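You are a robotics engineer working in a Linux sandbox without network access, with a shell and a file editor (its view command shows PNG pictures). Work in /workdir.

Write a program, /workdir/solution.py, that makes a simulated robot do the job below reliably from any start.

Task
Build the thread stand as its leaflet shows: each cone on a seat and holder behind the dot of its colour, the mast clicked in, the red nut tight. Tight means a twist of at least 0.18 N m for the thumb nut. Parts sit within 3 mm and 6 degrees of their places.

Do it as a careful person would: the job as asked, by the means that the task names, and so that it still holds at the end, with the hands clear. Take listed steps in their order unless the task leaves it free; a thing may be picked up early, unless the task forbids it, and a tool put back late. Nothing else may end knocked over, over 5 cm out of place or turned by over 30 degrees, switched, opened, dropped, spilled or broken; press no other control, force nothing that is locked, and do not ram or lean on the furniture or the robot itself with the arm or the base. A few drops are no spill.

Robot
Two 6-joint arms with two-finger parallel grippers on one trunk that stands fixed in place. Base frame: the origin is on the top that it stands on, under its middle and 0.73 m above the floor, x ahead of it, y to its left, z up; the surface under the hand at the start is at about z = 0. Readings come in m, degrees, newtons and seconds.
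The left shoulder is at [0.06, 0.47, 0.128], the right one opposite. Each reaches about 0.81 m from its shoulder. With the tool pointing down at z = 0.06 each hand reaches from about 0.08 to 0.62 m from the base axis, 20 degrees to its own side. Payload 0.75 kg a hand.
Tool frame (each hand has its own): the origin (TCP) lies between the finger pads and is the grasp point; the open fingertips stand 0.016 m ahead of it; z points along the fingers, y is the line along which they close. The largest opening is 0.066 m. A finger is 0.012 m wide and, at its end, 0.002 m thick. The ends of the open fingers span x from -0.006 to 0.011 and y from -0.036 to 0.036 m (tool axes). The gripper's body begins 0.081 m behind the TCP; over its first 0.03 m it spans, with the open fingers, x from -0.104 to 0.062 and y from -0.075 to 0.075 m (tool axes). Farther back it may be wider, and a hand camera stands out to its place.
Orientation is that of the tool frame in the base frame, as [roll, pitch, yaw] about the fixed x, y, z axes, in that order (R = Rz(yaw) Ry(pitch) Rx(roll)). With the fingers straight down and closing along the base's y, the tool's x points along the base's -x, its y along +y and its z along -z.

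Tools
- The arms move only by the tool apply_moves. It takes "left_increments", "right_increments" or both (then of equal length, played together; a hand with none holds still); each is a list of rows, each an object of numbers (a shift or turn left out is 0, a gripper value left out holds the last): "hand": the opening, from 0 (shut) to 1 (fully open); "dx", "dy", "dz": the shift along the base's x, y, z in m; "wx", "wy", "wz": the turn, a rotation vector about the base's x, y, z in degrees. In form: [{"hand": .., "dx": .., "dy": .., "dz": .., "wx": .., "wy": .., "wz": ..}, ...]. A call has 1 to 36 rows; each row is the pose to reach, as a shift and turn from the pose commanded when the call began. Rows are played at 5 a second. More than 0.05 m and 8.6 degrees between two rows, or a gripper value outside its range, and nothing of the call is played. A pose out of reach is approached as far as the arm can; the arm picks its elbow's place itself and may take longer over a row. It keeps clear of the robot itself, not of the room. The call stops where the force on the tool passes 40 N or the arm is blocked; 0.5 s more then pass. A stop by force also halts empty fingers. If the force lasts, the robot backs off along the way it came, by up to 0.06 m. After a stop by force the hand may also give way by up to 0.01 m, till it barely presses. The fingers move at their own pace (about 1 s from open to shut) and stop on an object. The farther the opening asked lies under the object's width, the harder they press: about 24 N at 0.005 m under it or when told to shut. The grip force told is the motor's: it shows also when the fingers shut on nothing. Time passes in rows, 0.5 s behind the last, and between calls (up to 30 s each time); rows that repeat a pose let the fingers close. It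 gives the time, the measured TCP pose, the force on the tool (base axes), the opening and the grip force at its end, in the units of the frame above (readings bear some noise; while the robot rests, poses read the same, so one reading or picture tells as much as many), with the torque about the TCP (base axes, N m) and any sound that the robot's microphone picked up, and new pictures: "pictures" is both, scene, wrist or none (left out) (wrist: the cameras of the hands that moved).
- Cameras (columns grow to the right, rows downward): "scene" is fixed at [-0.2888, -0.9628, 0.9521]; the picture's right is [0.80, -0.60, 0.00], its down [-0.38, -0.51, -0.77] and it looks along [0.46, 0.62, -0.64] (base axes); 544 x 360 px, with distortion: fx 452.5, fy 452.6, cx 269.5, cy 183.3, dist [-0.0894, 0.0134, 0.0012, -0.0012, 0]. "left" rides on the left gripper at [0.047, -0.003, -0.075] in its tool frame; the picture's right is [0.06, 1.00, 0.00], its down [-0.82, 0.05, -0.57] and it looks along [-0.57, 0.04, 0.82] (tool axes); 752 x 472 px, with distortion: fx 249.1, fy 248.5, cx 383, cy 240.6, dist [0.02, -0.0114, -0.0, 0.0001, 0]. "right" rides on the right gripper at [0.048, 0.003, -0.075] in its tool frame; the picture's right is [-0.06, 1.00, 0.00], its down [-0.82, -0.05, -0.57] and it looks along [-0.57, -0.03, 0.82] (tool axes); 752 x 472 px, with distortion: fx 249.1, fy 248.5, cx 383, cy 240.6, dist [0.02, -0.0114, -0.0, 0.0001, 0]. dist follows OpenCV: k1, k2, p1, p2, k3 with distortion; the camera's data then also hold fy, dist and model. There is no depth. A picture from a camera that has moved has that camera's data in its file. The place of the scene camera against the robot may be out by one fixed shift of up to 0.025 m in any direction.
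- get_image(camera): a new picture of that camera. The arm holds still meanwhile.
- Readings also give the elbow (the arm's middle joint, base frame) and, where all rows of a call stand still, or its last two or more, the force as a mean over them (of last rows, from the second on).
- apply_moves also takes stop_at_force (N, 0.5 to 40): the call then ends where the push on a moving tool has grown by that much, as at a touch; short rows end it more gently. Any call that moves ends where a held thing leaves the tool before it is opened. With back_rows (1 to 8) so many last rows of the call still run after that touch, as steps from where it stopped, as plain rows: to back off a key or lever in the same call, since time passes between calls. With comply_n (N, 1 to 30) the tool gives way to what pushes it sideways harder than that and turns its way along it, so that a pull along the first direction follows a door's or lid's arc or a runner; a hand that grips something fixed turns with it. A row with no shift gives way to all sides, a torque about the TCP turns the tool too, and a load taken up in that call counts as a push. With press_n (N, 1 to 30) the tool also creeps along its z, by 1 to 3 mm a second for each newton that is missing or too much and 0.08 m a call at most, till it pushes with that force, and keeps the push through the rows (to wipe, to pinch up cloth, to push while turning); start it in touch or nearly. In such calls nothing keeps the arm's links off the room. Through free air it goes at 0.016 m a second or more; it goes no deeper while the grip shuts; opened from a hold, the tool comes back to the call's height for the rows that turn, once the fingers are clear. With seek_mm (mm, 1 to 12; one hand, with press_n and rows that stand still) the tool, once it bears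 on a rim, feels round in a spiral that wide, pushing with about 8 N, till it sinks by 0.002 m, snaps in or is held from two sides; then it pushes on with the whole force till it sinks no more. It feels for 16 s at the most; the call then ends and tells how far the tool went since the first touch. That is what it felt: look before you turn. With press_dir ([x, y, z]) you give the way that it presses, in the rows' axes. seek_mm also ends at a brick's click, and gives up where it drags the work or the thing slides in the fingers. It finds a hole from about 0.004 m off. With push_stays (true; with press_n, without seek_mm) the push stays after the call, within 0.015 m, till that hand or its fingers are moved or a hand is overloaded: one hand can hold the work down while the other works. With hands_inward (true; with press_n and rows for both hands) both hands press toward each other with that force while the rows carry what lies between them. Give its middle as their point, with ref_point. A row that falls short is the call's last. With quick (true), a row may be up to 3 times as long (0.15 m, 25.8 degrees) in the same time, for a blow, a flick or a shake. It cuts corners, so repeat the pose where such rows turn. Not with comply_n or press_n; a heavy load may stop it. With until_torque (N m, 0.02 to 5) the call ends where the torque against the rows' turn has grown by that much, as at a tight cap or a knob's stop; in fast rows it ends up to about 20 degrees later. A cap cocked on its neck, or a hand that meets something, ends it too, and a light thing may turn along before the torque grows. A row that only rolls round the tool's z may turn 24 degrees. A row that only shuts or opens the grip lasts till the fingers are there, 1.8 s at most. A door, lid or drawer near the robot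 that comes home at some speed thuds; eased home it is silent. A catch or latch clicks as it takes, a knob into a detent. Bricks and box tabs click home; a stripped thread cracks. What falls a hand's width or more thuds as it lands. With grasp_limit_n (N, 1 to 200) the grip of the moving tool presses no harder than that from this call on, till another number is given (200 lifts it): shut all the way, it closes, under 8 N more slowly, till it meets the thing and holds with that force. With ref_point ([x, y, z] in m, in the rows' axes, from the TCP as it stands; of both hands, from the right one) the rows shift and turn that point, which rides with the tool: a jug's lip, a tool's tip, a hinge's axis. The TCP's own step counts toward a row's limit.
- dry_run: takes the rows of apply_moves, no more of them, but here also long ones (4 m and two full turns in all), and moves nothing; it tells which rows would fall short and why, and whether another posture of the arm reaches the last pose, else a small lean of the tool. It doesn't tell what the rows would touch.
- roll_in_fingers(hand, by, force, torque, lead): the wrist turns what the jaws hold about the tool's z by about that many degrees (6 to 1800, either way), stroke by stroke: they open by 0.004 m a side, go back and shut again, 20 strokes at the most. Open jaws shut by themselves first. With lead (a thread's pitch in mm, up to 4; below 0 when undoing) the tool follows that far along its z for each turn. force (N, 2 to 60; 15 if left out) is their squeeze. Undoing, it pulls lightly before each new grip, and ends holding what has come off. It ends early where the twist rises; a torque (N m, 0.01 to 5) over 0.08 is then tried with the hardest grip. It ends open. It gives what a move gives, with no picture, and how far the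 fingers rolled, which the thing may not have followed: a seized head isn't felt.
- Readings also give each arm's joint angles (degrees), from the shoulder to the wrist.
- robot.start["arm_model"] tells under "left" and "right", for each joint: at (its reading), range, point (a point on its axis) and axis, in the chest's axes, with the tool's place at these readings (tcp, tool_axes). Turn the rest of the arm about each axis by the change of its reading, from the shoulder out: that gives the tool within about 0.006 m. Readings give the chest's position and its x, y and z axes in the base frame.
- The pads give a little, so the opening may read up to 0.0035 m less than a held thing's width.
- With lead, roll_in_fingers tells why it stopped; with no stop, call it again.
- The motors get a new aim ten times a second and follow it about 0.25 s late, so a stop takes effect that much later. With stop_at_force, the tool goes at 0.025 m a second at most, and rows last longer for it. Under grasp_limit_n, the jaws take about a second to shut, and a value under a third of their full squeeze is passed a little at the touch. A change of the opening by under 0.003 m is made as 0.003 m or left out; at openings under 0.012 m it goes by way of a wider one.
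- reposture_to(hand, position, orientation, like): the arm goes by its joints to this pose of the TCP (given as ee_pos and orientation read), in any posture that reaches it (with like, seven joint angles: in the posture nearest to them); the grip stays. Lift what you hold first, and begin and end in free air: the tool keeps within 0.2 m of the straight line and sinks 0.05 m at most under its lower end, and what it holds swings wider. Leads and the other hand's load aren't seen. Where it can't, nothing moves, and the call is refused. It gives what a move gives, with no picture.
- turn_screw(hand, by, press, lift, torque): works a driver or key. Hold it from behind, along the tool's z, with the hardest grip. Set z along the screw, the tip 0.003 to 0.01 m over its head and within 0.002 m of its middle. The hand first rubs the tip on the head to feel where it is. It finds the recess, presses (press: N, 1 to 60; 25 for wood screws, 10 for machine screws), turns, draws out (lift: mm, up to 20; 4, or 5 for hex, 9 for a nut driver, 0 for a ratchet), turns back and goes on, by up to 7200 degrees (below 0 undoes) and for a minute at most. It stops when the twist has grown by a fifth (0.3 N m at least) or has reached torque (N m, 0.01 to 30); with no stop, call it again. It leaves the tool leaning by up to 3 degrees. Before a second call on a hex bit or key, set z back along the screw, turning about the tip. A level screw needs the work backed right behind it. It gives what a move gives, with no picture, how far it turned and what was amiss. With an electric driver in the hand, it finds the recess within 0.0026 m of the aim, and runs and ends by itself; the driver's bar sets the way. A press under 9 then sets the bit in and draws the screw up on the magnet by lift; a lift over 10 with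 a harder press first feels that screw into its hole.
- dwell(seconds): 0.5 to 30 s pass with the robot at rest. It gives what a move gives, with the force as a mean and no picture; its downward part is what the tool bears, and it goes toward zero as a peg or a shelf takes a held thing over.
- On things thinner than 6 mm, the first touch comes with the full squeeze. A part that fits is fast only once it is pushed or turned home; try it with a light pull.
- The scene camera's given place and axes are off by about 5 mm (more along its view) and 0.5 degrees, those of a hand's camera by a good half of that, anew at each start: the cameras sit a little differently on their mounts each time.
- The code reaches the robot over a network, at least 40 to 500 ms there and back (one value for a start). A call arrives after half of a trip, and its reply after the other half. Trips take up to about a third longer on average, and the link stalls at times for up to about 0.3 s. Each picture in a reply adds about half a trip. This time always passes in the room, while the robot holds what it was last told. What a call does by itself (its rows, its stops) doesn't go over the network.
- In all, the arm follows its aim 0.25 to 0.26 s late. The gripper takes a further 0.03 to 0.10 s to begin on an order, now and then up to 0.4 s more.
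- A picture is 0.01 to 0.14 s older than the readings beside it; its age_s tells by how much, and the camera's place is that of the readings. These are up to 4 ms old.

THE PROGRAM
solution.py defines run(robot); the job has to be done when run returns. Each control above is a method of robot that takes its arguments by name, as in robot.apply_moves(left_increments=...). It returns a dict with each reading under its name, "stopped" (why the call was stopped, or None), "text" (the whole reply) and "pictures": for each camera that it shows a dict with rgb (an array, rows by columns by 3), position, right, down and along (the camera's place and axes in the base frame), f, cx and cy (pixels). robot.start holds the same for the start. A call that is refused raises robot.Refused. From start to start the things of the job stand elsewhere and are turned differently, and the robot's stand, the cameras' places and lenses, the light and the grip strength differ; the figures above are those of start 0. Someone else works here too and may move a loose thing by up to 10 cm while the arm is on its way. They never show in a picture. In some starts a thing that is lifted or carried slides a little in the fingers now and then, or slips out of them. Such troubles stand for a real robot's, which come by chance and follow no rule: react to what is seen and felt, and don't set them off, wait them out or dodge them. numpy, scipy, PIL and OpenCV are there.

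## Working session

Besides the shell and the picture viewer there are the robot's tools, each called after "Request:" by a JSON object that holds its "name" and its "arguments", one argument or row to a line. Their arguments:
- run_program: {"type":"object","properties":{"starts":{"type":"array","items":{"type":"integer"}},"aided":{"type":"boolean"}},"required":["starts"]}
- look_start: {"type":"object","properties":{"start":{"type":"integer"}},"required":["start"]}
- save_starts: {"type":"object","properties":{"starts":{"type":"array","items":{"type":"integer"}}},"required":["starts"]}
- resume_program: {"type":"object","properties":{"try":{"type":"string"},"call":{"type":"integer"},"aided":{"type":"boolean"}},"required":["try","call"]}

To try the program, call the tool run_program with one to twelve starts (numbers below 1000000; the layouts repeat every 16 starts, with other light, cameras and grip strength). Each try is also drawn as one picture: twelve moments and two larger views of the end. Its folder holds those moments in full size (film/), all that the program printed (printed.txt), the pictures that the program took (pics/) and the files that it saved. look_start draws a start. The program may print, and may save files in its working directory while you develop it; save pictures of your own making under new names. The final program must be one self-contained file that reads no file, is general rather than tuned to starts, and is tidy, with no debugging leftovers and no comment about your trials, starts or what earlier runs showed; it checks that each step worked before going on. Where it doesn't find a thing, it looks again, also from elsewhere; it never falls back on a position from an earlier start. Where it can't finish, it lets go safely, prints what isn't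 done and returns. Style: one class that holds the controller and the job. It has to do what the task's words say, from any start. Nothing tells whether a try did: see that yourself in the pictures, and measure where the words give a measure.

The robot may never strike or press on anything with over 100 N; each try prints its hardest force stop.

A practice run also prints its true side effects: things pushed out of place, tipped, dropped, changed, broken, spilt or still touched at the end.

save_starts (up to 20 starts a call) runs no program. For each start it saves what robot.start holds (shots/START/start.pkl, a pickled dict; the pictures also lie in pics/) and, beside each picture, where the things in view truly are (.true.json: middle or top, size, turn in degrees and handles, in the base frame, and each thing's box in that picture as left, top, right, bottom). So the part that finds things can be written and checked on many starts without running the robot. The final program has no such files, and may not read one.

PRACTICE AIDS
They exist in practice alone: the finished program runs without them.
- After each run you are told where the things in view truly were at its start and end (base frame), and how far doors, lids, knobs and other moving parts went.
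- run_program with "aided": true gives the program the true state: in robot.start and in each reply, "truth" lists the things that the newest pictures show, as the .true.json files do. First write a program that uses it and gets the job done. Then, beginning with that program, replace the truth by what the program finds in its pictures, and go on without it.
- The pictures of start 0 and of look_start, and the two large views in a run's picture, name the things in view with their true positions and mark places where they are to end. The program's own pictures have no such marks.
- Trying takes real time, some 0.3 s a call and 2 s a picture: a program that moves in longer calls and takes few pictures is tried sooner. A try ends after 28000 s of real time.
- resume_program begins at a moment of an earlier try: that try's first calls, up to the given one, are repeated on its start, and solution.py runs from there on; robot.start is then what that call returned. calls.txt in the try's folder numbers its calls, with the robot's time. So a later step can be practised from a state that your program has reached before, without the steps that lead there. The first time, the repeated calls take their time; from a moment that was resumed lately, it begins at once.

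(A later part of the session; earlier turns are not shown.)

Request:
{"name": "run_program", "arguments": {
  "starts": [200,201,202,203,204,205,206,207,208,209,210,211]
}}

```text
start 200: the simulator could not run this start; take another

start 201: the program ran to its end; ended at 781 s after 299 calls; force stops 0; side effects: none; picture: runs/033_start201/film.png
truly, at the start (base frame, m): cone seat middle [0.321, 0.101, 0.006], turned -95.0 degrees; cone holder middle [0.203, 0.124, 0.021], turned -85.0 degrees; overlock thread cone middle [0.399, -0.495, 0.054], turned -91.0 degrees; cone seat middle [0.396, 0.234, 0.006], turned -93.0 degrees; cone holder middle [0.174, -0.037, 0.021], turned -122.0 degrees; overlock thread cone middle [0.604, -0.392, 0.054], turned -104.0 degrees; cone seat middle [0.415, 0.091, 0.006], turned -87.0 degrees; cone holder middle [0.212, 0.036, 0.021], turned -106.0 degrees; overlock thread cone middle [0.366, -0.393, 0.054], turned -68.0 degrees; cone seat middle [0.516, 0.207, 0.006], turned 90.0 degrees; cone holder middle [0.21, -0.126, 0.021], turned -85.0 degrees; overlock thread cone middle [0.472, -0.412, 0.054], turned -98.0 degrees; thread guide bar middle [0.308, -0.132, 0.006], turned -90.0 degrees; brass collar middle [0.154, -0.165, 0.005], turned 144.0 degrees; square mast middle [0.241, -0.374, 0.111], turned -97.0 degrees; thumb nut middle [0.227, -0.187, 0.008], turned -83.0 degrees
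truly, at the end (base frame, m): cone seat middle [0.41, -0.181, 0.018], turned -110.0 degrees; overlock thread cone middle [0.408, 0.003, 0.077], turned -49.0 degrees; cone seat middle [0.41, 0.004, 0.018], turned -92.0 degrees; overlock thread cone middle [0.411, -0.076, 0.077], turned -74.0 degrees; cone seat middle [0.41, -0.264, 0.018], turned 3.0 degrees; overlock thread cone middle [0.409, -0.181, 0.077], turned -33.0 degrees; cone seat middle [0.41, -0.078, 0.018], turned 30.0 degrees; overlock thread cone middle [0.409, -0.265, 0.077], turned -68.0 degrees; thread guide bar middle [0.308, -0.132, 0.006], turned -90.0 degrees; brass collar middle [0.154, -0.165, 0.005], turned 144.0 degrees; square mast middle [0.241, -0.374, 0.111], turned -97.0 degrees; thumb nut middle [0.227, -0.187, 0.008], turned -83.0 degrees; mast block middle [0.241, -0.374, 0.02], turned -97.0 degrees; press ram middle [0.405, 0.399, 0.054], turned -90.0 degrees; pivot pin middle [0.405, 0.349, 0.03], turned -90.0 degrees; press lever middle [0.325, 0.41, 0.015], turned -90.0 degrees
Starting the step anew: the holder is not where it was.
Starting the step anew: the mast is not where it was.
Not finished: the mast is lost. Not in place: mast, bar, collar, nut.

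start 202: the program ran to its end; ended at 940 s after 444 calls; force stops 2, the hardest at 40 N; side effects: none; picture: runs/033_start202/film.png
truly, at the start (base frame, m): cone seat middle [0.355, 0.149, 0.006], turned -91.0 degrees; cone holder middle [0.168, 0.082, 0.021], turned -122.0 degrees; overlock thread cone middle [0.361, -0.432, 0.054], turned -82.0 degrees; cone seat middle [0.314, 0.223, 0.006], turned -92.0 degrees; cone holder middle [0.265, 0.14, 0.021], turned -94.0 degrees; overlock thread cone middle [0.526, -0.439, 0.054], turned -128.0 degrees; cone seat middle [0.44, 0.159, 0.006], turned -95.0 degrees; cone holder middle [0.175, -0.01, 0.021], turned -100.0 degrees; overlock thread cone middle [0.368, -0.348, 0.054], turned -80.0 degrees; cone seat middle [0.469, 0.259, 0.006], turned -84.0 degrees; cone holder middle [0.243, -0.081, 0.021], turned -111.0 degrees; overlock thread cone middle [0.447, -0.321, 0.054], turned -88.0 degrees; thread guide bar middle [0.299, -0.045, 0.006], turned -88.0 degrees; brass collar middle [0.076, -0.139, 0.005], turned -39.0 degrees; square mast middle [0.268, -0.333, 0.111], turned -73.0 degrees; thumb nut middle [0.295, -0.251, 0.008], turned 117.0 degrees
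truly, at the end (base frame, m): cone seat middle [0.41, -0.215, 0.018], turned -150.0 degrees; overlock thread cone middle [0.409, 0.054, 0.077], turned -51.0 degrees; cone seat middle [0.409, -0.028, 0.018], turned -77.0 degrees; cone holder middle [0.409, 0.054, 0.044], turned -78.0 degrees; overlock thread cone middle [0.409, -0.029, 0.077], turned -83.0 degrees; cone seat middle [0.41, -0.132, 0.018], turned -95.0 degrees; overlock thread cone middle [0.41, -0.132, 0.077], turned -50.0 degrees; cone seat middle [0.41, 0.054, 0.018], turned -113.0 degrees; cone holder middle [0.41, -0.214, 0.044], turned -140.0 degrees; overlock thread cone middle [0.41, -0.215, 0.077], turned -72.0 degrees; thread guide bar middle [0.41, -0.08, 0.183], turned -90.0 degrees; brass collar middle [0.41, -0.08, 0.194], turned -70.0 degrees; square mast middle [0.41, -0.08, 0.113], turned 0.0 degrees; thumb nut middle [0.41, -0.08, 0.207], turned 61.0 degrees; mast block middle [0.267, -0.334, 0.02], turned -73.0 degrees; press ram middle [0.405, 0.449, 0.054], turned -90.0 degrees
The thread stand is built.

start 203: the program ran to its end; ended at 883 s after 378 calls; force stops 0; side effects: none; picture: runs/033_start203/film.png
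truly, at the start (base frame, m): cone seat middle [0.264, 0.096, 0.006], turned -113.0 degrees; cone holder middle [0.291, 0.185, 0.021], turned -107.0 degrees; overlock thread cone middle [0.278, -0.44, 0.054], turned -61.0 degrees; cone seat middle [0.272, 0.28, 0.006], turned -70.0 degrees; cone holder middle [0.157, 0.164, 0.021], turned -75.0 degrees; overlock thread cone middle [0.494, -0.437, 0.054], turned -69.0 degrees; cone seat middle [0.375, 0.162, 0.006], turned -103.0 degrees; cone holder middle [0.243, -0.027, 0.021], turned -84.0 degrees; overlock thread cone middle [0.296, -0.352, 0.054], turned 168.0 degrees; cone seat middle [0.449, 0.259, 0.006], turned -2.0 degrees; cone holder middle [0.188, 0.034, 0.021], turned -84.0 degrees; overlock thread cone middle [0.384, -0.346, 0.054], turned -94.0 degrees; thread guide bar middle [0.123, -0.048, 0.006], turned -97.0 degrees; brass collar middle [0.196, -0.426, 0.005], turned -103.0 degrees; square mast middle [0.192, -0.313, 0.111], turned -67.0 degrees; thumb nut middle [0.191, -0.123, 0.008], turned -95.0 degrees
truly, at the end (base frame, m): cone seat middle [0.36, -0.214, 0.018], turned -128.0 degrees; cone holder middle [0.359, 0.054, 0.044], turned -122.0 degrees; overlock thread cone middle [0.359, 0.054, 0.077], turned -16.0 degrees; cone seat middle [0.36, 0.055, 0.018], turned -70.0 degrees; cone holder middle [0.36, -0.028, 0.044], turned -59.0 degrees; overlock thread cone middle [0.36, -0.027, 0.077], turned -9.0 degrees; cone seat middle [0.36, -0.132, 0.018], turned -148.0 degrees; cone holder middle [0.36, -0.214, 0.044], turned -113.0 degrees; overlock thread cone middle [0.36, -0.131, 0.077], turned -176.0 degrees; cone seat middle [0.36, -0.028, 0.018], turned -17.0 degrees; overlock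 thread cone middle [0.36, -0.215, 0.077], turned -78.0 degrees; thread guide bar middle [0.36, -0.08, 0.183], turned -90.0 degrees; brass collar middle [0.36, -0.08, 0.194], turned 63.0 degrees; square mast middle [0.36, -0.08, 0.113], turned 0.0 degrees; thumb nut middle [0.36, -0.08, 0.207], turned -85.0 degrees; press ram middle [0.355, 0.449, 0.054], turned -90.0 degrees
The thread stand is built.

start 204: the program ran to its end; ended at 1092 s after 414 calls; force stops 0; side effects: none; picture: runs/033_start204/film.png
truly, at the start (base frame, m): cone seat middle [0.335, 0.091, 0.006], turned -82.0 degrees; cone holder middle [0.173, 0.131, 0.021], turned 112.0 degrees; overlock thread cone middle [0.343, -0.494, 0.054], turned -94.0 degrees; cone seat middle [0.363, 0.204, 0.006], turned -87.0 degrees; cone holder middle [0.302, -0.004, 0.021], turned -121.0 degrees; overlock thread cone middle [0.573, -0.433, 0.054], turned -93.0 degrees; cone seat middle [0.411, 0.098, 0.006], turned -85.0 degrees; cone holder middle [0.288, -0.084, 0.021], turned -89.0 degrees; overlock thread cone middle [0.376, -0.361, 0.054], turned -88.0 degrees; cone seat middle [0.464, 0.226, 0.006], turned 26.0 degrees; cone holder middle [0.242, -0.02, 0.021], turned -89.0 degrees; overlock thread cone middle [0.471, -0.396, 0.054], turned -96.0 degrees; thread guide bar middle [0.148, -0.088, 0.006], turned 73.0 degrees; brass collar middle [0.481, -0.193, 0.005], turned 79.0 degrees; square mast middle [0.245, -0.326, 0.111], turned -114.0 degrees; thumb nut middle [0.303, -0.187, 0.008], turned 7.0 degrees
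truly, at the end (base frame, m): cone seat middle [0.411, -0.264, 0.018], turned 143.0 degrees; cone holder middle [0.41, 0.004, 0.044], turned 144.0 degrees; overlock thread cone middle [0.409, 0.004, 0.077], turned -34.0 degrees; cone seat middle [0.41, -0.078, 0.018], turned -147.0 degrees; cone holder middle [0.41, -0.077, 0.044], turned -97.0 degrees; overlock thread cone middle [0.411, -0.077, 0.077], turned -48.0 degrees; cone seat middle [0.411, -0.182, 0.018], turned -12.0 degrees; cone holder middle [0.41, -0.263, 0.044], turned -119.0 degrees; overlock thread cone middle [0.411, -0.182, 0.077], turned -73.0 degrees; cone seat middle [0.41, 0.004, 0.018], turned 12.0 degrees; overlock thread cone middle [0.411, -0.263, 0.077], turned -67.0 degrees; thread guide bar middle [0.41, -0.13, 0.183], turned 90.0 degrees; brass collar middle [0.41, -0.129, 0.194], turned 17.0 degrees; square mast middle [0.41, -0.13, 0.113], turned -90.0 degrees; thumb nut middle [0.41, -0.13, 0.207], turned -62.0 degrees; press ram middle [0.405, 0.399, 0.054], turned -90.0 degrees
The thread stand is built.

start 205: the simulator could not run this start; take another

start 206: the program ran to its end; ended at 795 s after 385 calls; force stops 0; side effects: none; picture: runs/033_start206/film.png
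truly, at the start (base frame, m): cone seat middle [0.254, 0.147, 0.006], turned -88.0 degrees; overlock thread cone middle [0.294, -0.485, 0.054], turned -70.0 degrees; cone seat middle [0.306, 0.23, 0.006], turned -94.0 degrees; cone holder middle [0.085, 0.013, 0.021], turned -116.0 degrees; overlock thread cone middle [0.424, -0.494, 0.054], turned -86.0 degrees; cone seat middle [0.332, 0.113, 0.006], turned -74.0 degrees; cone holder middle [0.201, 0.05, 0.021], turned -80.0 degrees; overlock thread cone middle [0.307, -0.394, 0.054], turned -89.0 degrees; cone seat middle [0.505, 0.147, 0.006], turned -73.0 degrees; cone holder middle [0.208, -0.089, 0.021], turned -87.0 degrees; overlock thread cone middle [0.385, -0.403, 0.054], turned -85.0 degrees; thread guide bar middle [0.267, -0.144, 0.006], turned -90.0 degrees; brass collar middle [0.416, -0.103, 0.005], turned -19.0 degrees; square mast middle [0.175, -0.352, 0.111], turned -62.0 degrees; thread stand leaflet middle [0.551, -0.156, 0.133], turned -89.0 degrees; pivot pin middle [0.355, 0.349, 0.03], turned -90.0 degrees
truly, at the end (base frame, m): cone seat middle [0.36, -0.079, 0.018], turned -120.0 degrees; overlock thread cone middle [0.361, 0.006, 0.077], turned -11.0 degrees; cone seat middle [0.36, 0.005, 0.018], turned -94.0 degrees; overlock thread cone middle [0.359, -0.077, 0.077], turned -26.0 degrees; cone seat middle [0.36, -0.265, 0.018], turned -119.0 degrees; overlock thread cone middle [0.36, -0.181, 0.077], turned -61.0 degrees; cone seat middle [0.36, -0.182, 0.018], turned -115.0 degrees; overlock thread cone middle [0.359, -0.265, 0.077], turned -56.0 degrees; thread guide bar middle [0.36, -0.13, 0.183], turned 90.0 degrees; brass collar middle [0.357, -0.118, 0.2], turned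 -1.0 degrees; square mast middle [0.36, -0.13, 0.113], turned 0.0 degrees; thumb nut middle [0.118, -0.145, 0.008], turned -118.0 degrees; press ram middle [0.355, 0.399, 0.054], turned -90.0 degrees; pivot pin middle [0.355, 0.349, 0.03], turned -90.0 degrees; press lever middle [0.275, 0.41, 0.015], turned -90.0 degrees; palm knob middle [0.21, 0.455, 0.013], turned -90.0 degrees
Starting the step anew: the collar does not sit in its place.
Not finished: there is no way to take the collar to its place. Not in place: collar, nut.

start 207: the simulator could not run this start; take another

start 208: the simulator could not run this start; take another

start 209: the simulator could not run this start; take another

start 210: the program ran to its end; ended at 1178 s after 452 calls; force stops 0; side effects: none; picture: runs/033_start210/film.png
truly, at the start (base frame, m): cone seat middle [0.337, 0.098, 0.006], turned -85.0 degrees; cone holder middle [0.289, 0.21, 0.021], turned 75.0 degrees; overlock thread cone middle [0.316, -0.489, 0.054], turned -67.0 degrees; cone seat middle [0.361, 0.208, 0.006], turned -108.0 degrees; overlock thread cone middle [0.401, -0.483, 0.054], turned -88.0 degrees; cone seat middle [0.425, 0.092, 0.006], turned -95.0 degrees; cone holder middle [0.201, 0.024, 0.021], turned -94.0 degrees; overlock thread cone middle [0.306, -0.371, 0.054], turned -112.0 degrees; cone seat middle [0.578, 0.19, 0.006], turned -110.0 degrees; cone holder middle [0.217, -0.065, 0.021], turned -122.0 degrees; overlock thread cone middle [0.438, -0.394, 0.054], turned -100.0 degrees; thread guide bar middle [0.306, -0.103, 0.006], turned -90.0 degrees; brass collar middle [0.481, -0.069, 0.005], turned -151.0 degrees; square mast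 middle [0.149, -0.215, 0.111], turned -101.0 degrees; thumb nut middle [0.252, -0.149, 0.008], turned -84.0 degrees; pivot pin middle [0.405, 0.349, 0.03], turned -90.0 degrees
truly, at the end (base frame, m): cone seat middle [0.411, -0.182, 0.018], turned -145.0 degrees; cone holder middle [0.41, 0.004, 0.044], turned 76.0 degrees; overlock thread cone middle [0.41, 0.005, 0.077], turned -6.0 degrees; cone seat middle [0.41, 0.004, 0.018], turned -135.0 degrees; overlock thread cone middle [0.411, -0.077, 0.077], turned -43.0 degrees; cone seat middle [0.41, -0.264, 0.018], turned -171.0 degrees; overlock thread cone middle [0.411, -0.181, 0.077], turned -98.0 degrees; cone seat middle [0.41, -0.078, 0.018], turned -154.0 degrees; cone holder middle [0.41, -0.264, 0.044], turned -167.0 degrees; overlock thread cone middle [0.41, -0.264, 0.077], turned -84.0 degrees; thread guide bar middle [0.41, -0.13, 0.183], turned -90.0 degrees; brass collar middle [0.41, -0.129, 0.194], turned 130.0 degrees; square mast middle [0.41, -0.13, 0.113], turned -180.0 degrees; thumb nut middle [0.41, -0.13, 0.207], turned -73.0 degrees; press ram middle [0.405, 0.399, 0.054], turned -90.0 degrees; palm knob middle [0.26, 0.455, 0.013], turned -90.0 degrees
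Starting the step anew: the seat is not where it was.
Starting the step anew: the collar slipped out of the fingers.
Starting the step anew: the bar slipped out of the fingers.
The thread stand is built.

start 211: the program ran to its end; ended at 783 s after 350 calls; force stops 0; side effects: none; picture: runs/033_start211/film.png
truly, at the start (base frame, m): cone seat middle [0.329, -0.142, 0.006], turned -97.0 degrees; cone holder middle [0.265, -0.068, 0.021], turned -107.0 degrees; overlock thread cone middle [0.276, -0.716, 0.054], turned -92.0 degrees; cone seat middle [0.345, -0.026, 0.006], turned -80.0 degrees; cone holder middle [0.202, -0.179, 0.021], turned -84.0 degrees; overlock thread cone middle [0.546, -0.609, 0.054], turned -123.0 degrees; cone seat middle [0.425, -0.146, 0.006], turned -117.0 degrees; cone holder middle [0.292, -0.359, 0.021], turned -92.0 degrees; overlock thread cone middle [0.282, -0.576, 0.054], turned -88.0 degrees; cone seat middle [0.442, -0.058, 0.006], turned -92.0 degrees; cone holder middle [0.232, -0.25, 0.021], turned -179.0 degrees; overlock thread cone middle [0.416, -0.666, 0.054], turned -119.0 degrees; thread guide bar middle [0.104, -0.218, 0.006], turned -72.0 degrees; brass collar middle [0.286, -0.46, 0.005], turned -136.0 degrees; square mast middle [0.188, -0.591, 0.111], turned -69.0 degrees; thumb nut middle [0.237, -0.409, 0.008], turned -87.0 degrees
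truly, at the end (base frame, m): cone seat middle [0.41, -0.432, 0.018], turned 142.0 degrees; overlock thread cone middle [0.41, -0.245, 0.077], turned -3.0 degrees; cone seat middle [0.41, -0.246, 0.018], turned -64.0 degrees; overlock thread cone middle [0.412, -0.328, 0.077], turned -93.0 degrees; cone seat middle [0.41, -0.514, 0.018], turned 152.0 degrees; overlock thread cone middle [0.412, -0.432, 0.077], turned -58.0 degrees; cone seat middle [0.41, -0.328, 0.018], turned -48.0 degrees; overlock thread cone middle [0.409, -0.514, 0.077], turned -75.0 degrees; thread guide bar middle [0.41, -0.38, 0.183], turned -90.0 degrees; brass collar middle [0.41, -0.38, 0.194], turned -121.0 degrees; square mast middle [0.41, -0.38, 0.113], turned 0.0 degrees; thumb nut middle [0.41, -0.38, 0.207], turned -147.0 degrees; return spring middle [0.26, 0.275, 0.013], turned -90.0 degrees; mast block middle [0.187, -0.591, 0.02], turned -69.0 degrees; press lever middle [0.325, 0.16, 0.015], turned -90.0 degrees; press ram middle [0.405, 0.149, 0.054], turned -90.0 degrees
The thread stand is built.
```

```bash
cd /workdir && ls runs | tail -20 && cat runs/033_start201/printed.txt && echo ---- && cat runs/033_start206/printed.txt && wc -l src/*.py
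```

```text
032_start103
032_start104
032_start105
032_start106
032_start107
032_start108
032_start111
032_start99
033_start200
033_start201
033_start202
033_start203
033_start204
033_start205
033_start206
033_start207
033_start208
033_start209
033_start210
033_start211
Starting the step anew: the holder is not where it was.
Starting the step anew: the mast is not where it was.
Not finished: the mast is lost. Not in place: mast, bar, collar, nut.
----
Starting the step anew: the collar does not sit in its place.
Not finished: there is no way to take the collar to its place. Not in place: collar, nut.
   72 src/00_head.py
  103 src/10_geo.py
  202 src/20_shapes.py
  213 src/30_vision.py
  269 src/40_arm.py
  149 src/50_see.py
  176 src/55_find.py
  134 src/60_plan.py
  383 src/70_handle.py
 1701 total
```

```bash
cd /workdir && cat src/00_head.py src/10_geo.py src/20_shapes.py
```

```text
"""Builds the thread stand with two arms and their hand cameras.

The parts are found by fitting their known outlines to the pictures.  The screwed-down base
plate serves as a gauge, against which each arm's readings are calibrated.
"""
import itertools
from types import SimpleNamespace as Record

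import cv2
import numpy as np
from scipy.optimize import least_squares
from scipy.sparse.csgraph import dijkstra
from scipy.spatial import ConvexHull
from scipy.spatial.transform import Rotation

MM, DEG = 1e-3, np.pi / 180

# The arm.  Joints: waist, shoulder, elbow, roll, pitch, spin.
SHOULDER = {"left": np.array([0.06, 0.47, 0.128]), "right": np.array([0.06, -0.47, 0.128])}
UPPER_ARM, FOREARM, HAND_LENGTH = 0.30584, 0.30, 0.1997
JOINT_AXES = (2, 1, 1, 0, 1, 0)
JOINT_LOW = np.array([-150, -150, 20, -120, 18, -162]) * DEG
JOINT_HIGH = np.array([150, -14, 155, 120, 120, 162]) * DEG
LINK_WEIGHTS = ((1, (0.15, 0, 0), 7.8), (2, (0.15, 0, 0), 7.8), (6, (0, 0, -0.12), 6.9))
FRICTION_LEAD = np.array([0.14, 0.42, 0.42, 0.1, 0.16, 0.14]) * DEG
LEAD_PER_LOAD = np.array([0, 0.12, 0, 0, 0, 0]) * DEG
SAG_PER_LOAD = np.array([0, 0.21, 0.1, 0.7, 0.7, 0]) * DEG
SHOULDER_GUARD = 0.082  # the robot keeps the gripper's body this far from its own shoulder
TOUCH = 14  # N upward: more than the joints' friction makes the force read in free air
FULL_OPENING = 0.066
PAD = np.array([2.5, 0, 9.0]) * MM
PARKED = {"left": (0.22, 0.33, 0.30), "right": (0.27, -0.45, 0.30)}
LEANS = np.array([0, 10, 20, 30, 40, -12]) * DEG
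LEANS_AFTER_FALL = np.array([0, 20, -20, 40, 50, -45, 70, -70, 90, -90, 115, -115, 135, -135]) * DEG
STEEP_LEAN = 35 * DEG  # beyond it, a push tilts the wrist and so jams the part on its pin
HOVER = 10 * MM
NUDGES = ((0, 0), (0, 0), (2, 0), (-2, 0), (0, 2), (0, -2), (4, 0), (-4, 0), (6.5, 0), (-6.5, 0))  # mm

# One finger in mm: along the tool's x, outward from its pad, along the tool's z.
FINGER_HULLS = (
    ((9, 0, 17), (-1, 0, 17), (9, 2, 17), (-1, 2, 17), (-21, 4, -40), (-20, 4, -58), (20, 29, -41),
     (4, 28, -72), (18, 2, -35)),
    ((25, 23, -42), (25, 36.5, -43), (23, 29, -51), (14, 31, -69), (-9, 29, -71), (-21, 7, -64),
     (20, 3.5, -40)))
FINGER_EDGE = ((13.87, 15.1, -11.63), (8.86, 0.31, 16.82), (-1.02, -0.12, 15.66), (-21, 5.38, -39.78))

# The stand, in its plate's frame: x ahead, y along the pins, z up from the table.
PLATE_TOP, PIN_TOP, SOCKET_TOP = 11.8 * MM, 80 * MM, 41 * MM
PIN_Y = np.array([134.3, 52.1, -52.1, -134.3]) * MM
DOT_X, DOT_RADIUS = -42.5 * MM, 9.5 * MM
MAST_FOOT = 10.5 * MM  # above the table, while the mast waits in its wooden block
PITCH, THREAD_LENGTH = 1.25 * MM, 7 * MM
TIGHT = 0.32  # N m, well above the 0.18 asked for
CONE_COLOURS = ("yellow", "green", "purple", "pink")
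KIT = (*(("cone", colour, 1) for colour in CONE_COLOURS), ("seat", "black", 4), ("holder", "white", 4),
       ("nut", "red", 1), ("collar", "brass", 1), ("bar", "grey", 1), ("mast in block", "wood", 1))

# Ranges of log(R/G), log(B/G) and G, with the table's wood as the white reference.
WOOD, OVEREXPOSED = np.array([200.0, 148.0, 85.0]), 250
COLOURS = {
    "yellow": ((0.1, 0.55), (-9, -0.8), (50, 999)),
    "green": ((-9, -0.2), (-9, 0.1), (25, 999)),
    "purple": ((0.15, 9), (0.15, 9), (0, 999)),
    "pink": ((0.3, 0.95), (-0.15, 0.15), (45, 999)),
    "red": ((0.62, 9), (-0.5, 0.0), (0, 999)),
    "brass": ((0.15, 0.7), (-9, -0.7), (0, 999)),
    "black": ((-0.2, 0.25), (-0.38, 0.2), (0, 115)),
    "grey": ((-0.15, 0.2), (-0.33, 0.15), (70, 230)),
    "white": ((-0.15, 0.2), (-0.38, 0.15), (100, 999)),
    "steel": ((-0.2, 0.2), (-0.4, 0.25), (35, 999)),
    "wood": ((0.16, 0.6), (-0.95, -0.33), (30, 999)),
}
# ---------------------------------------------------------------- geometry

def turn(axis, angle):
    """4x4 rotation(s) about the axis 0, 1 or 2."""
    angle = np.asarray(angle, float)
    m = np.zeros(angle.shape + (4, 4))
    i, j = (axis + 1) % 3, (axis + 2) % 3
    m[..., axis, axis] = m[..., 3, 3] = 1
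    m[..., i, i] = m[..., j, j] = np.cos(angle)
    m[..., j, i] = np.sin(angle)
    m[..., i, j] = -m[..., j, i]
    return m


def shift(x=0.0, y=0.0, z=0.0):
    """4x4 translation(s)."""
    offset = np.stack(np.broadcast_arrays(x, y, z), -1)
    m = np.tile(np.eye(4), offset.shape[:-1] + (1, 1))
    m[..., :3, 3] = offset
    return m


def inverse(m):
    return np.linalg.inv(m)


def apply(m, points):
    return points @ np.swapaxes(m[..., :3, :3], -1, -2) + (m[..., None, :3, 3] if m.ndim > 2 else m[:3, 3])


def from_twist(twist):
    m = shift(*twist[:3])
    m[:3, :3] = Rotation.from_rotvec(twist[3:]).as_matrix()
    return m


def to_twist(m):
    return np.r_[m[:3, 3], Rotation.from_matrix(m[:3, :3]).as_rotvec()]


def difference(a, b):
    """Shift and rotation vector, in the outer axes, that lead from pose b to pose a."""
    return np.r_[a[:3, 3] - b[:3, 3], Rotation.from_matrix(a[:3, :3] @ b[:3, :3].T).as_rotvec()]


def moved(m, step):
    """The pose m shifted and turned about its own origin by a step in the outer axes."""
    return shift(*m[:3, 3]) @ from_twist(step) @ shift(*-m[:3, 3]) @ m


def yaw_of(m):
    return np.arctan2(m[1, 0], m[0, 0])


def pointing(yaw, lean):
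    """Tool orientation: fingers down, then swung by lean toward the heading yaw."""
    return turn(2, yaw) @ turn(1, np.pi - np.asarray(lean))


# ---------------------------------------------------------------- arm kinematics

def link_frames(side, q):
    """Frames of the six joints and of the tool, shape (..., 7, 4, 4)."""
    frame, frames = shift(*SHOULDER[side]), []
    for j, (axis, length) in enumerate(zip(JOINT_AXES, (0, 0, UPPER_ARM, FOREARM, 0, 0))):
        frame = frame @ shift(length) @ turn(axis, q[..., j])
        frames.append(frame)
    frames.append(frame @ shift(HAND_LENGTH) @ turn(1, np.pi / 2))
    return np.stack(frames, -3)


def forward(side, q):
    return link_frames(side, q)[..., 6, :, :]


def joints_for(side, tool):
    """Elbow-up joint angles for the tool pose(s); NaN where out of reach."""
    wrist = tool[..., :3, 3] - HAND_LENGTH * tool[..., :3, 2] - SHOULDER[side]
    cosine = ((wrist ** 2).sum(-1) - UPPER_ARM ** 2 - FOREARM ** 2) / (2 * UPPER_ARM * FOREARM)
    elbow = np.arccos(np.where(np.abs(cosine) < 1, cosine, np.nan))
    waist = np.arctan2(wrist[..., 1], wrist[..., 0])
    shoulder = (-np.arctan2(wrist[..., 2], np.hypot(wrist[..., 0], wrist[..., 1]))
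                - np.arctan2(FOREARM * np.sin(elbow), UPPER_ARM + FOREARM * cosine))
    w = turn(1, -shoulder - elbow) @ turn(2, -waist) @ tool @ turn(1, -np.pi / 2)
    return np.stack([waist, shoulder, elbow, np.arctan2(w[..., 1, 0], -w[..., 2, 0]),
                     np.arccos(np.clip(w[..., 0, 0], -1, 1)), np.arctan2(w[..., 0, 1], w[..., 0, 2])], -1)


def gravity_load(q):
    """Rough torque (N m) that the arm's own weight puts on each joint."""
    frames = link_frames("left", q)
    load = np.zeros(q.shape)
    for link, place, weight in LINK_WEIGHTS:
        point = frames[..., link, :3, :] @ np.r_[place, 1]
        for j in range(1, min(link, 4) + 1):
            lever, axis = point - frames[..., j, :3, 3], frames[..., j, :3, JOINT_AXES[j]]
            load[..., j] += weight * (axis[..., 1] * lever[..., 0] - axis[..., 0] * lever[..., 1])
    return load


def friction(q):
    """How far each joint's aim has to lead it before it moves."""
    return FRICTION_LEAD + LEAD_PER_LOAD * np.abs(gravity_load(q))
# ---------------------------------------------------------------- shapes (given in mm)

SAMPLE_UNITS = np.array([MM, MM, MM, 1, 1, 1])


def circle(radius, z, x=0.0, y=0.0):
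    """Samples of a level circle, each a point and its tangent."""
    count = int(np.clip(1.5 * radius, 10, 36))
    a = (np.arange(count) + 0.5) * 2 * np.pi / count
    return np.c_[x + radius * np.cos(a), y + radius * np.sin(a), z + 0 * a, -np.sin(a), np.cos(a), 0 * a]


def polyline(corners, spacing=5.0):
    samples = []
    for a, b in zip(np.array(corners[:-1], float), np.array(corners[1:], float)):
        length = np.linalg.norm(b - a)
        t = np.linspace(0, 1, int(np.clip(length / spacing, 3, 24)) + 2)[1:-1, None]
        samples.append(np.c_[a + t * (b - a), 0 * t + (b - a) / length])
    return np.vstack(samples)


def rectangle(half_x, half_y, z, x=0.0, y=0.0):
    return [(x + a * half_x, y + b * half_y, z) for a, b in ((1, 1), (-1, 1), (-1, -1), (1, -1), (1, 1))]


def lathe(r0, z0, r1, z1, x=0.0, y=0.0, rounded=False):
    """A truncated cone about an upright axis; rounded rims show only against the background."""
    a = np.arange(16) * np.pi / 8
    corners = np.vstack([np.c_[x + r * np.cos(a), y + r * np.sin(a), z + 0 * a] for r, z in ((r0, z0), (r1, z1))])
    rims = [circle(r0, z0, x, y), circle(r1, z1, x, y)]
    return Record(corners=corners, flanks=[(r0, z0, r1, z1, x, y)], edges=[] if rounded else rims,
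                  brows=rims if rounded else [])


def cuboid(half_x, half_y, z0, z1, x=0.0, y=0.0):
    low, high = rectangle(half_x, half_y, z0, x, y), rectangle(half_x, half_y, z1, x, y)
    posts = [polyline(pair) for pair in zip(low[1:], high[1:])]
    return Record(corners=np.array(low[1:] + high[1:], float), flanks=[], brows=[],
                  edges=[polyline(low), polyline(high)] + posts)


def surface_points(corners, spacing):
    """Points spread over the convex hull of the corners."""
    corners = np.array(corners, float)
    weights = np.array([(a, b, 24 - a - b) for a in range(25) for b in range(25 - a)]) / 24
    points = np.vstack([corners] + [weights @ corners[face] for face in ConvexHull(corners).simplices])
    return points[np.unique(np.round(points / spacing), axis=0, return_index=True)[1]]


def make_shape(solids, marks=(), **facts):
    """A union of convex solids with marks on it; the first solid bears the thing's colour."""
    corners = [s.corners * MM for s in solids]
    middle = corners[0].mean(0)
    levels = np.linspace(-0.8, 0.8, 5)[:, None, None]
    along = np.eye(3)[np.ptp(corners[0], axis=0).argmax()]
    spokes = (corners[0] - middle)[::max(1, len(corners[0]) // 8)]
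    probes = middle + 0.6 * spokes * (1 - along) + levels * along * np.abs(spokes @ along)[:, None]
    if solids[0].flanks and along[2] == 0:
        probes = middle + 0.7 * (corners[0] - middle)[16:]
    return Record(
        corners=corners, middle=middle, probes=probes.reshape(-1, 3),
        reach=max(np.linalg.norm(c - middle, axis=1).max() for c in corners),
        height=max(c[:, 2].max() for c in corners),
        planes=[np.unique(ConvexHull(c).equations.round(7), axis=0) for c in corners],
        edges=np.vstack([e for s in solids for e in s.edges] + list(marks)) * SAMPLE_UNITS,
        brows=np.vstack([np.zeros((0, 6))] + [e for s in solids for e in s.brows]) * SAMPLE_UNITS,
        flanks=[f for s in solids for f in s.flanks],
        skin=np.vstack([surface_points(s.corners, 9) for s in solids]) * MM, **facts)


def bore(radius, *heights):
    return [circle(radius, z) for z in heights]


def leaflet_solid():
    face = [(0, 212, 0), (0, -212, 0), (140, -212, 264), (140, 212, 264)]
    return Record(corners=np.array(face + [(195, 212, 0), (195, -212, 0)], float),
                  edges=[polyline(face + face[:1])], flanks=[], brows=[])


def mast_solids(z):
    return [cuboid(8, 8, z, z + 164.5), cuboid(5.35, 5.35, z + 164.5, z + 175.5), lathe(4, z + 175.5, 4, z + 199),
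            lathe(4, z + 199, 3.1, z + 201)]


# turns: the shape's symmetry (0: round); grip: the height at which it is taken; falls and askew: the
# tilts in degrees at which it may lie after a fall, flat or propped on something.
BLOCK_SOLIDS = [cuboid(28.2, 28.2, 0, 9), cuboid(18, 18, 9, 39.4)]
SHAPES = {
    "plate": make_shape(
        [cuboid(47.55, 174.3, 0, 11.8, -8.75), cuboid(15, 15, 11.8, 41)]
        + [lathe(3.9, 11.8, 3.9, 74, 0, y) for y in PIN_Y / MM] + [lathe(3.9, 74, 2, 80, 0, y) for y in PIN_Y / MM],
        [circle(9.5, 11.8, -42.5, y) for y in PIN_Y / MM] + [polyline(rectangle(8.2, 8.2, 41))]
        + [circle(4.5, 11.8, x, y) for x in (-44, 30) for y in (-93, 93)]),
    "leaflet": make_shape([leaflet_solid()]),
    "block": make_shape(BLOCK_SOLIDS, [polyline(rectangle(10, 10, 39.4))], turns=4),
    "mast in block": make_shape(BLOCK_SOLIDS + mast_solids(MAST_FOOT / MM), turns=4),
    "seat": make_shape([lathe(27.6, 0.8, 27.7, 11, rounded=True)], bore(4.3, 0, 11),
                       turns=0, grip=10.5 * MM, width=55.4 * MM, falls=(0,), askew=(12, 25, 40, 60, 80)),
    "holder": make_shape([lathe(17.4, 0.8, 14.7, 34.4, rounded=True), lathe(14.7, 34.4, 11.3, 41, rounded=True)],
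                         bore(4.3, 0, 41) + bore(11.3, 41),
                         turns=0, grip=27 * MM, width=30 * MM, falls=(0, 94.6, 180), askew=(20, 45, 70, 115)),
    "cone": make_shape([lathe(27.7, 9.6, 21.4, 94, rounded=True), lathe(11, 98, 11, 108),
                        lathe(24, 0, 27.7, 9.6, rounded=True)], bore(8.7, 108),
                       turns=0, grip=76 * MM, width=46.5 * MM, falls=(0, 94.3), askew=(12, 25, 45, 65, 80, 108)),
    "mast": make_shape(mast_solids(0),
                       turns=4, grip=144 * MM, width=16 * MM, falls=(0, 90), askew=(7, 65, 80, 100, 115)),
    "bar": make_shape([cuboid(148, 11, 0, 12)],
                      [circle(r, z, x) for r in (2.7, 5) for z in (0, 12) for x in PIN_Y / MM]
                      + [polyline(rectangle(5.6, 5.6, z)) for z in (0, 12)],
                      turns=2, grip=10.5 * MM, width=22 * MM, falls=(0,), askew=(5, 13, 24)),
    "collar": make_shape([lathe(10.9, 0.6, 10.9, 9.4)], bore(4.3, 0.3) + bore(4.45, 9.1),
                         turns=0, grip=10 * MM, width=21.2 * MM, falls=(0, 90), askew=(30, 60)),
    "nut": make_shape([lathe(15.6, 3.6, 15.6, 16), lathe(8, 0, 8, 3.6)], bore(4.15, 0, 16),
                      turns=0, grip=12 * MM, width=31 * MM, falls=(0, 90), askew=(20, 40, 65)),
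    "arm base": make_shape([lathe(105, 0, 100, 30), lathe(80, 30, 75, 85), lathe(60, 85, 60, 160)]),
    "other kits": make_shape([cuboid(220, 200, 0, 110, 80, 660), cuboid(110, 200, 0, 280, 200, 690),
                              cuboid(220, 200, 0, 110, 80, -690), cuboid(110, 200, 0, 280, 200, -720)]),
    "camera pole": make_shape([lathe(55, 0, 55, 30), lathe(35, 30, 35, 700)]),
}
FINGER_POINTS = np.vstack([surface_points(hull, 8) for hull in FINGER_HULLS]) * MM

# Balls (link, centre, radius) that enclose the arm and the gripper's body.
BALLS = ([(1, (x, 0, 0.06 * x / 0.3 - 0.01), 0.042) for x in np.linspace(0.14, 0.3, 4)]
         + [(2, (x, 0, 0), 0.04) for x in np.linspace(0, 0.3, 7)]
         + [(6, (0, 0, z), 0.04) for z in (-0.17, -0.135)]
         + [(6, (x, y, -0.103), 0.023) for x in (-0.02, 0.015) for y in (-0.055, -0.02, 0.02, 0.055)]
         + [(6, (x, y, z), 0.024) for x, z in ((-0.052, -0.115), (-0.084, -0.106), (0.044, -0.098))
            for y in (-0.012, 0.012)])


def both_fingers(points, opening):
    """Points of one finger, placed on both in the tool's frame."""
    points = points + [0, opening / 2, 0]
    return np.vstack([points, points * [1, -1, 1]])


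def finger_outline(opening):
    edges = polyline(FINGER_EDGE, 1.5) * SAMPLE_UNITS + [0, opening / 2, 0, 0, 0, 0]
    return Record(edges=np.vstack([edges, edges * [1, -1, 1, 1, -1, 1]]), brows=np.zeros((0, 6)), flanks=[], planes=[])


def outline(shape, eye):
    """The samples of a shape's edges and silhouette that the eye sees, all in the shape's frame."""
    behind = shape.brows[:, :3] + 0.1 * (shape.brows[:, :3] - eye)
    samples = [shape.edges, shape.brows[~hidden(shape, eye, behind)]]
    for r0, z0, r1, z1, x, y in shape.flanks:
        dx, dy, dz = eye / MM - (x, y, z0)
        spread = np.arccos(np.clip((r0 + (r1 - r0) * dz / (z1 - z0)) / (np.hypot(dx, dy) + 1e-9), -1, 1))
        for a in np.arctan2(dy, dx) + np.array([spread, -spread]) if 0 < spread < np.pi else ():
            ends = [(x + r * np.cos(a), y + r * np.sin(a), z) for r, z in ((r0, z0), (r1, z1))]
            samples.append(polyline(ends, 4) * SAMPLE_UNITS)
    samples = np.vstack(samples)
    return samples[~hidden(shape, eye, samples[:, :3])]


def hidden(shape, eye, points):
    """Which points the shape hides from the eye; all in the shape's frame."""
    result = np.zeros(len(points), bool)
    for planes in shape.planes:
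        room, rate = -planes[:, 3] - 0.2 * MM - planes[:, :3] @ eye, (points - eye) @ planes[:, :3].T
        t = room / np.where(rate == 0, 1e-12, rate)
        result |= np.where(rate < 0, t, 0).max(1) < np.where(rate >= 0, t, 1).min(1).clip(max=1)
    return result


def distance_to(shape, points):
    """A lower bound of the distance from points in its frame to the shape."""
    return np.min([(points @ p[:, :3].T + p[:, 3]).max(-1) for p in shape.planes], axis=0)


def resting(shape, tilt, yaws=None, level=0.0):
    """The shape so tilted, at this level with its middle over the origin; turned by the yaws, else in
    steps that the search can bridge."""
    tilted = turn(1, tilt)
    corners = apply(tilted, np.vstack(shape.corners))
    x, y, _ = apply(tilted, shape.middle)
    if yaws is None:
        span = 2 * np.pi / (shape.turns if tilt == 0 and shape.turns else 1)
        radius = np.abs(corners[:, :2] - (x, y)).max() * (1 if shape.turns else np.sin(tilt))
        yaws = np.linspace(0, span, int(span * radius / (6 * MM)) + 1, endpoint=False)
    return list(turn(2, yaws) @ shift(-x, -y, level - corners[:, 2].min()) @ tilted)


def thing(kind, pose, colour=None):
    return Record(kind=kind, shape=SHAPES[kind], pose=pose, colour=colour, placed=False, lost=False, failures=[])


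def middle_of(part):
    return apply(part.pose, part.shape.middle)


def squared(part):
    """The part's pose without the slight tilt or roll that a fit leaves and that it can't have at rest."""
    x, y, z = part.pose[2, :3]
    if z > np.cos(5 * DEG):
        return shift(*middle_of(part)) @ turn(2, yaw_of(part.pose)) @ shift(*-part.shape.middle)
    return part.pose @ turn(2, np.arctan(y / x)) if abs(x) > 0.7 else part.pose


def spread_of(x, y, z, about_x, about_y, about_z):
    return np.array([x * MM, y * MM, z * MM, about_x * DEG, about_y * DEG, about_z * DEG])
```

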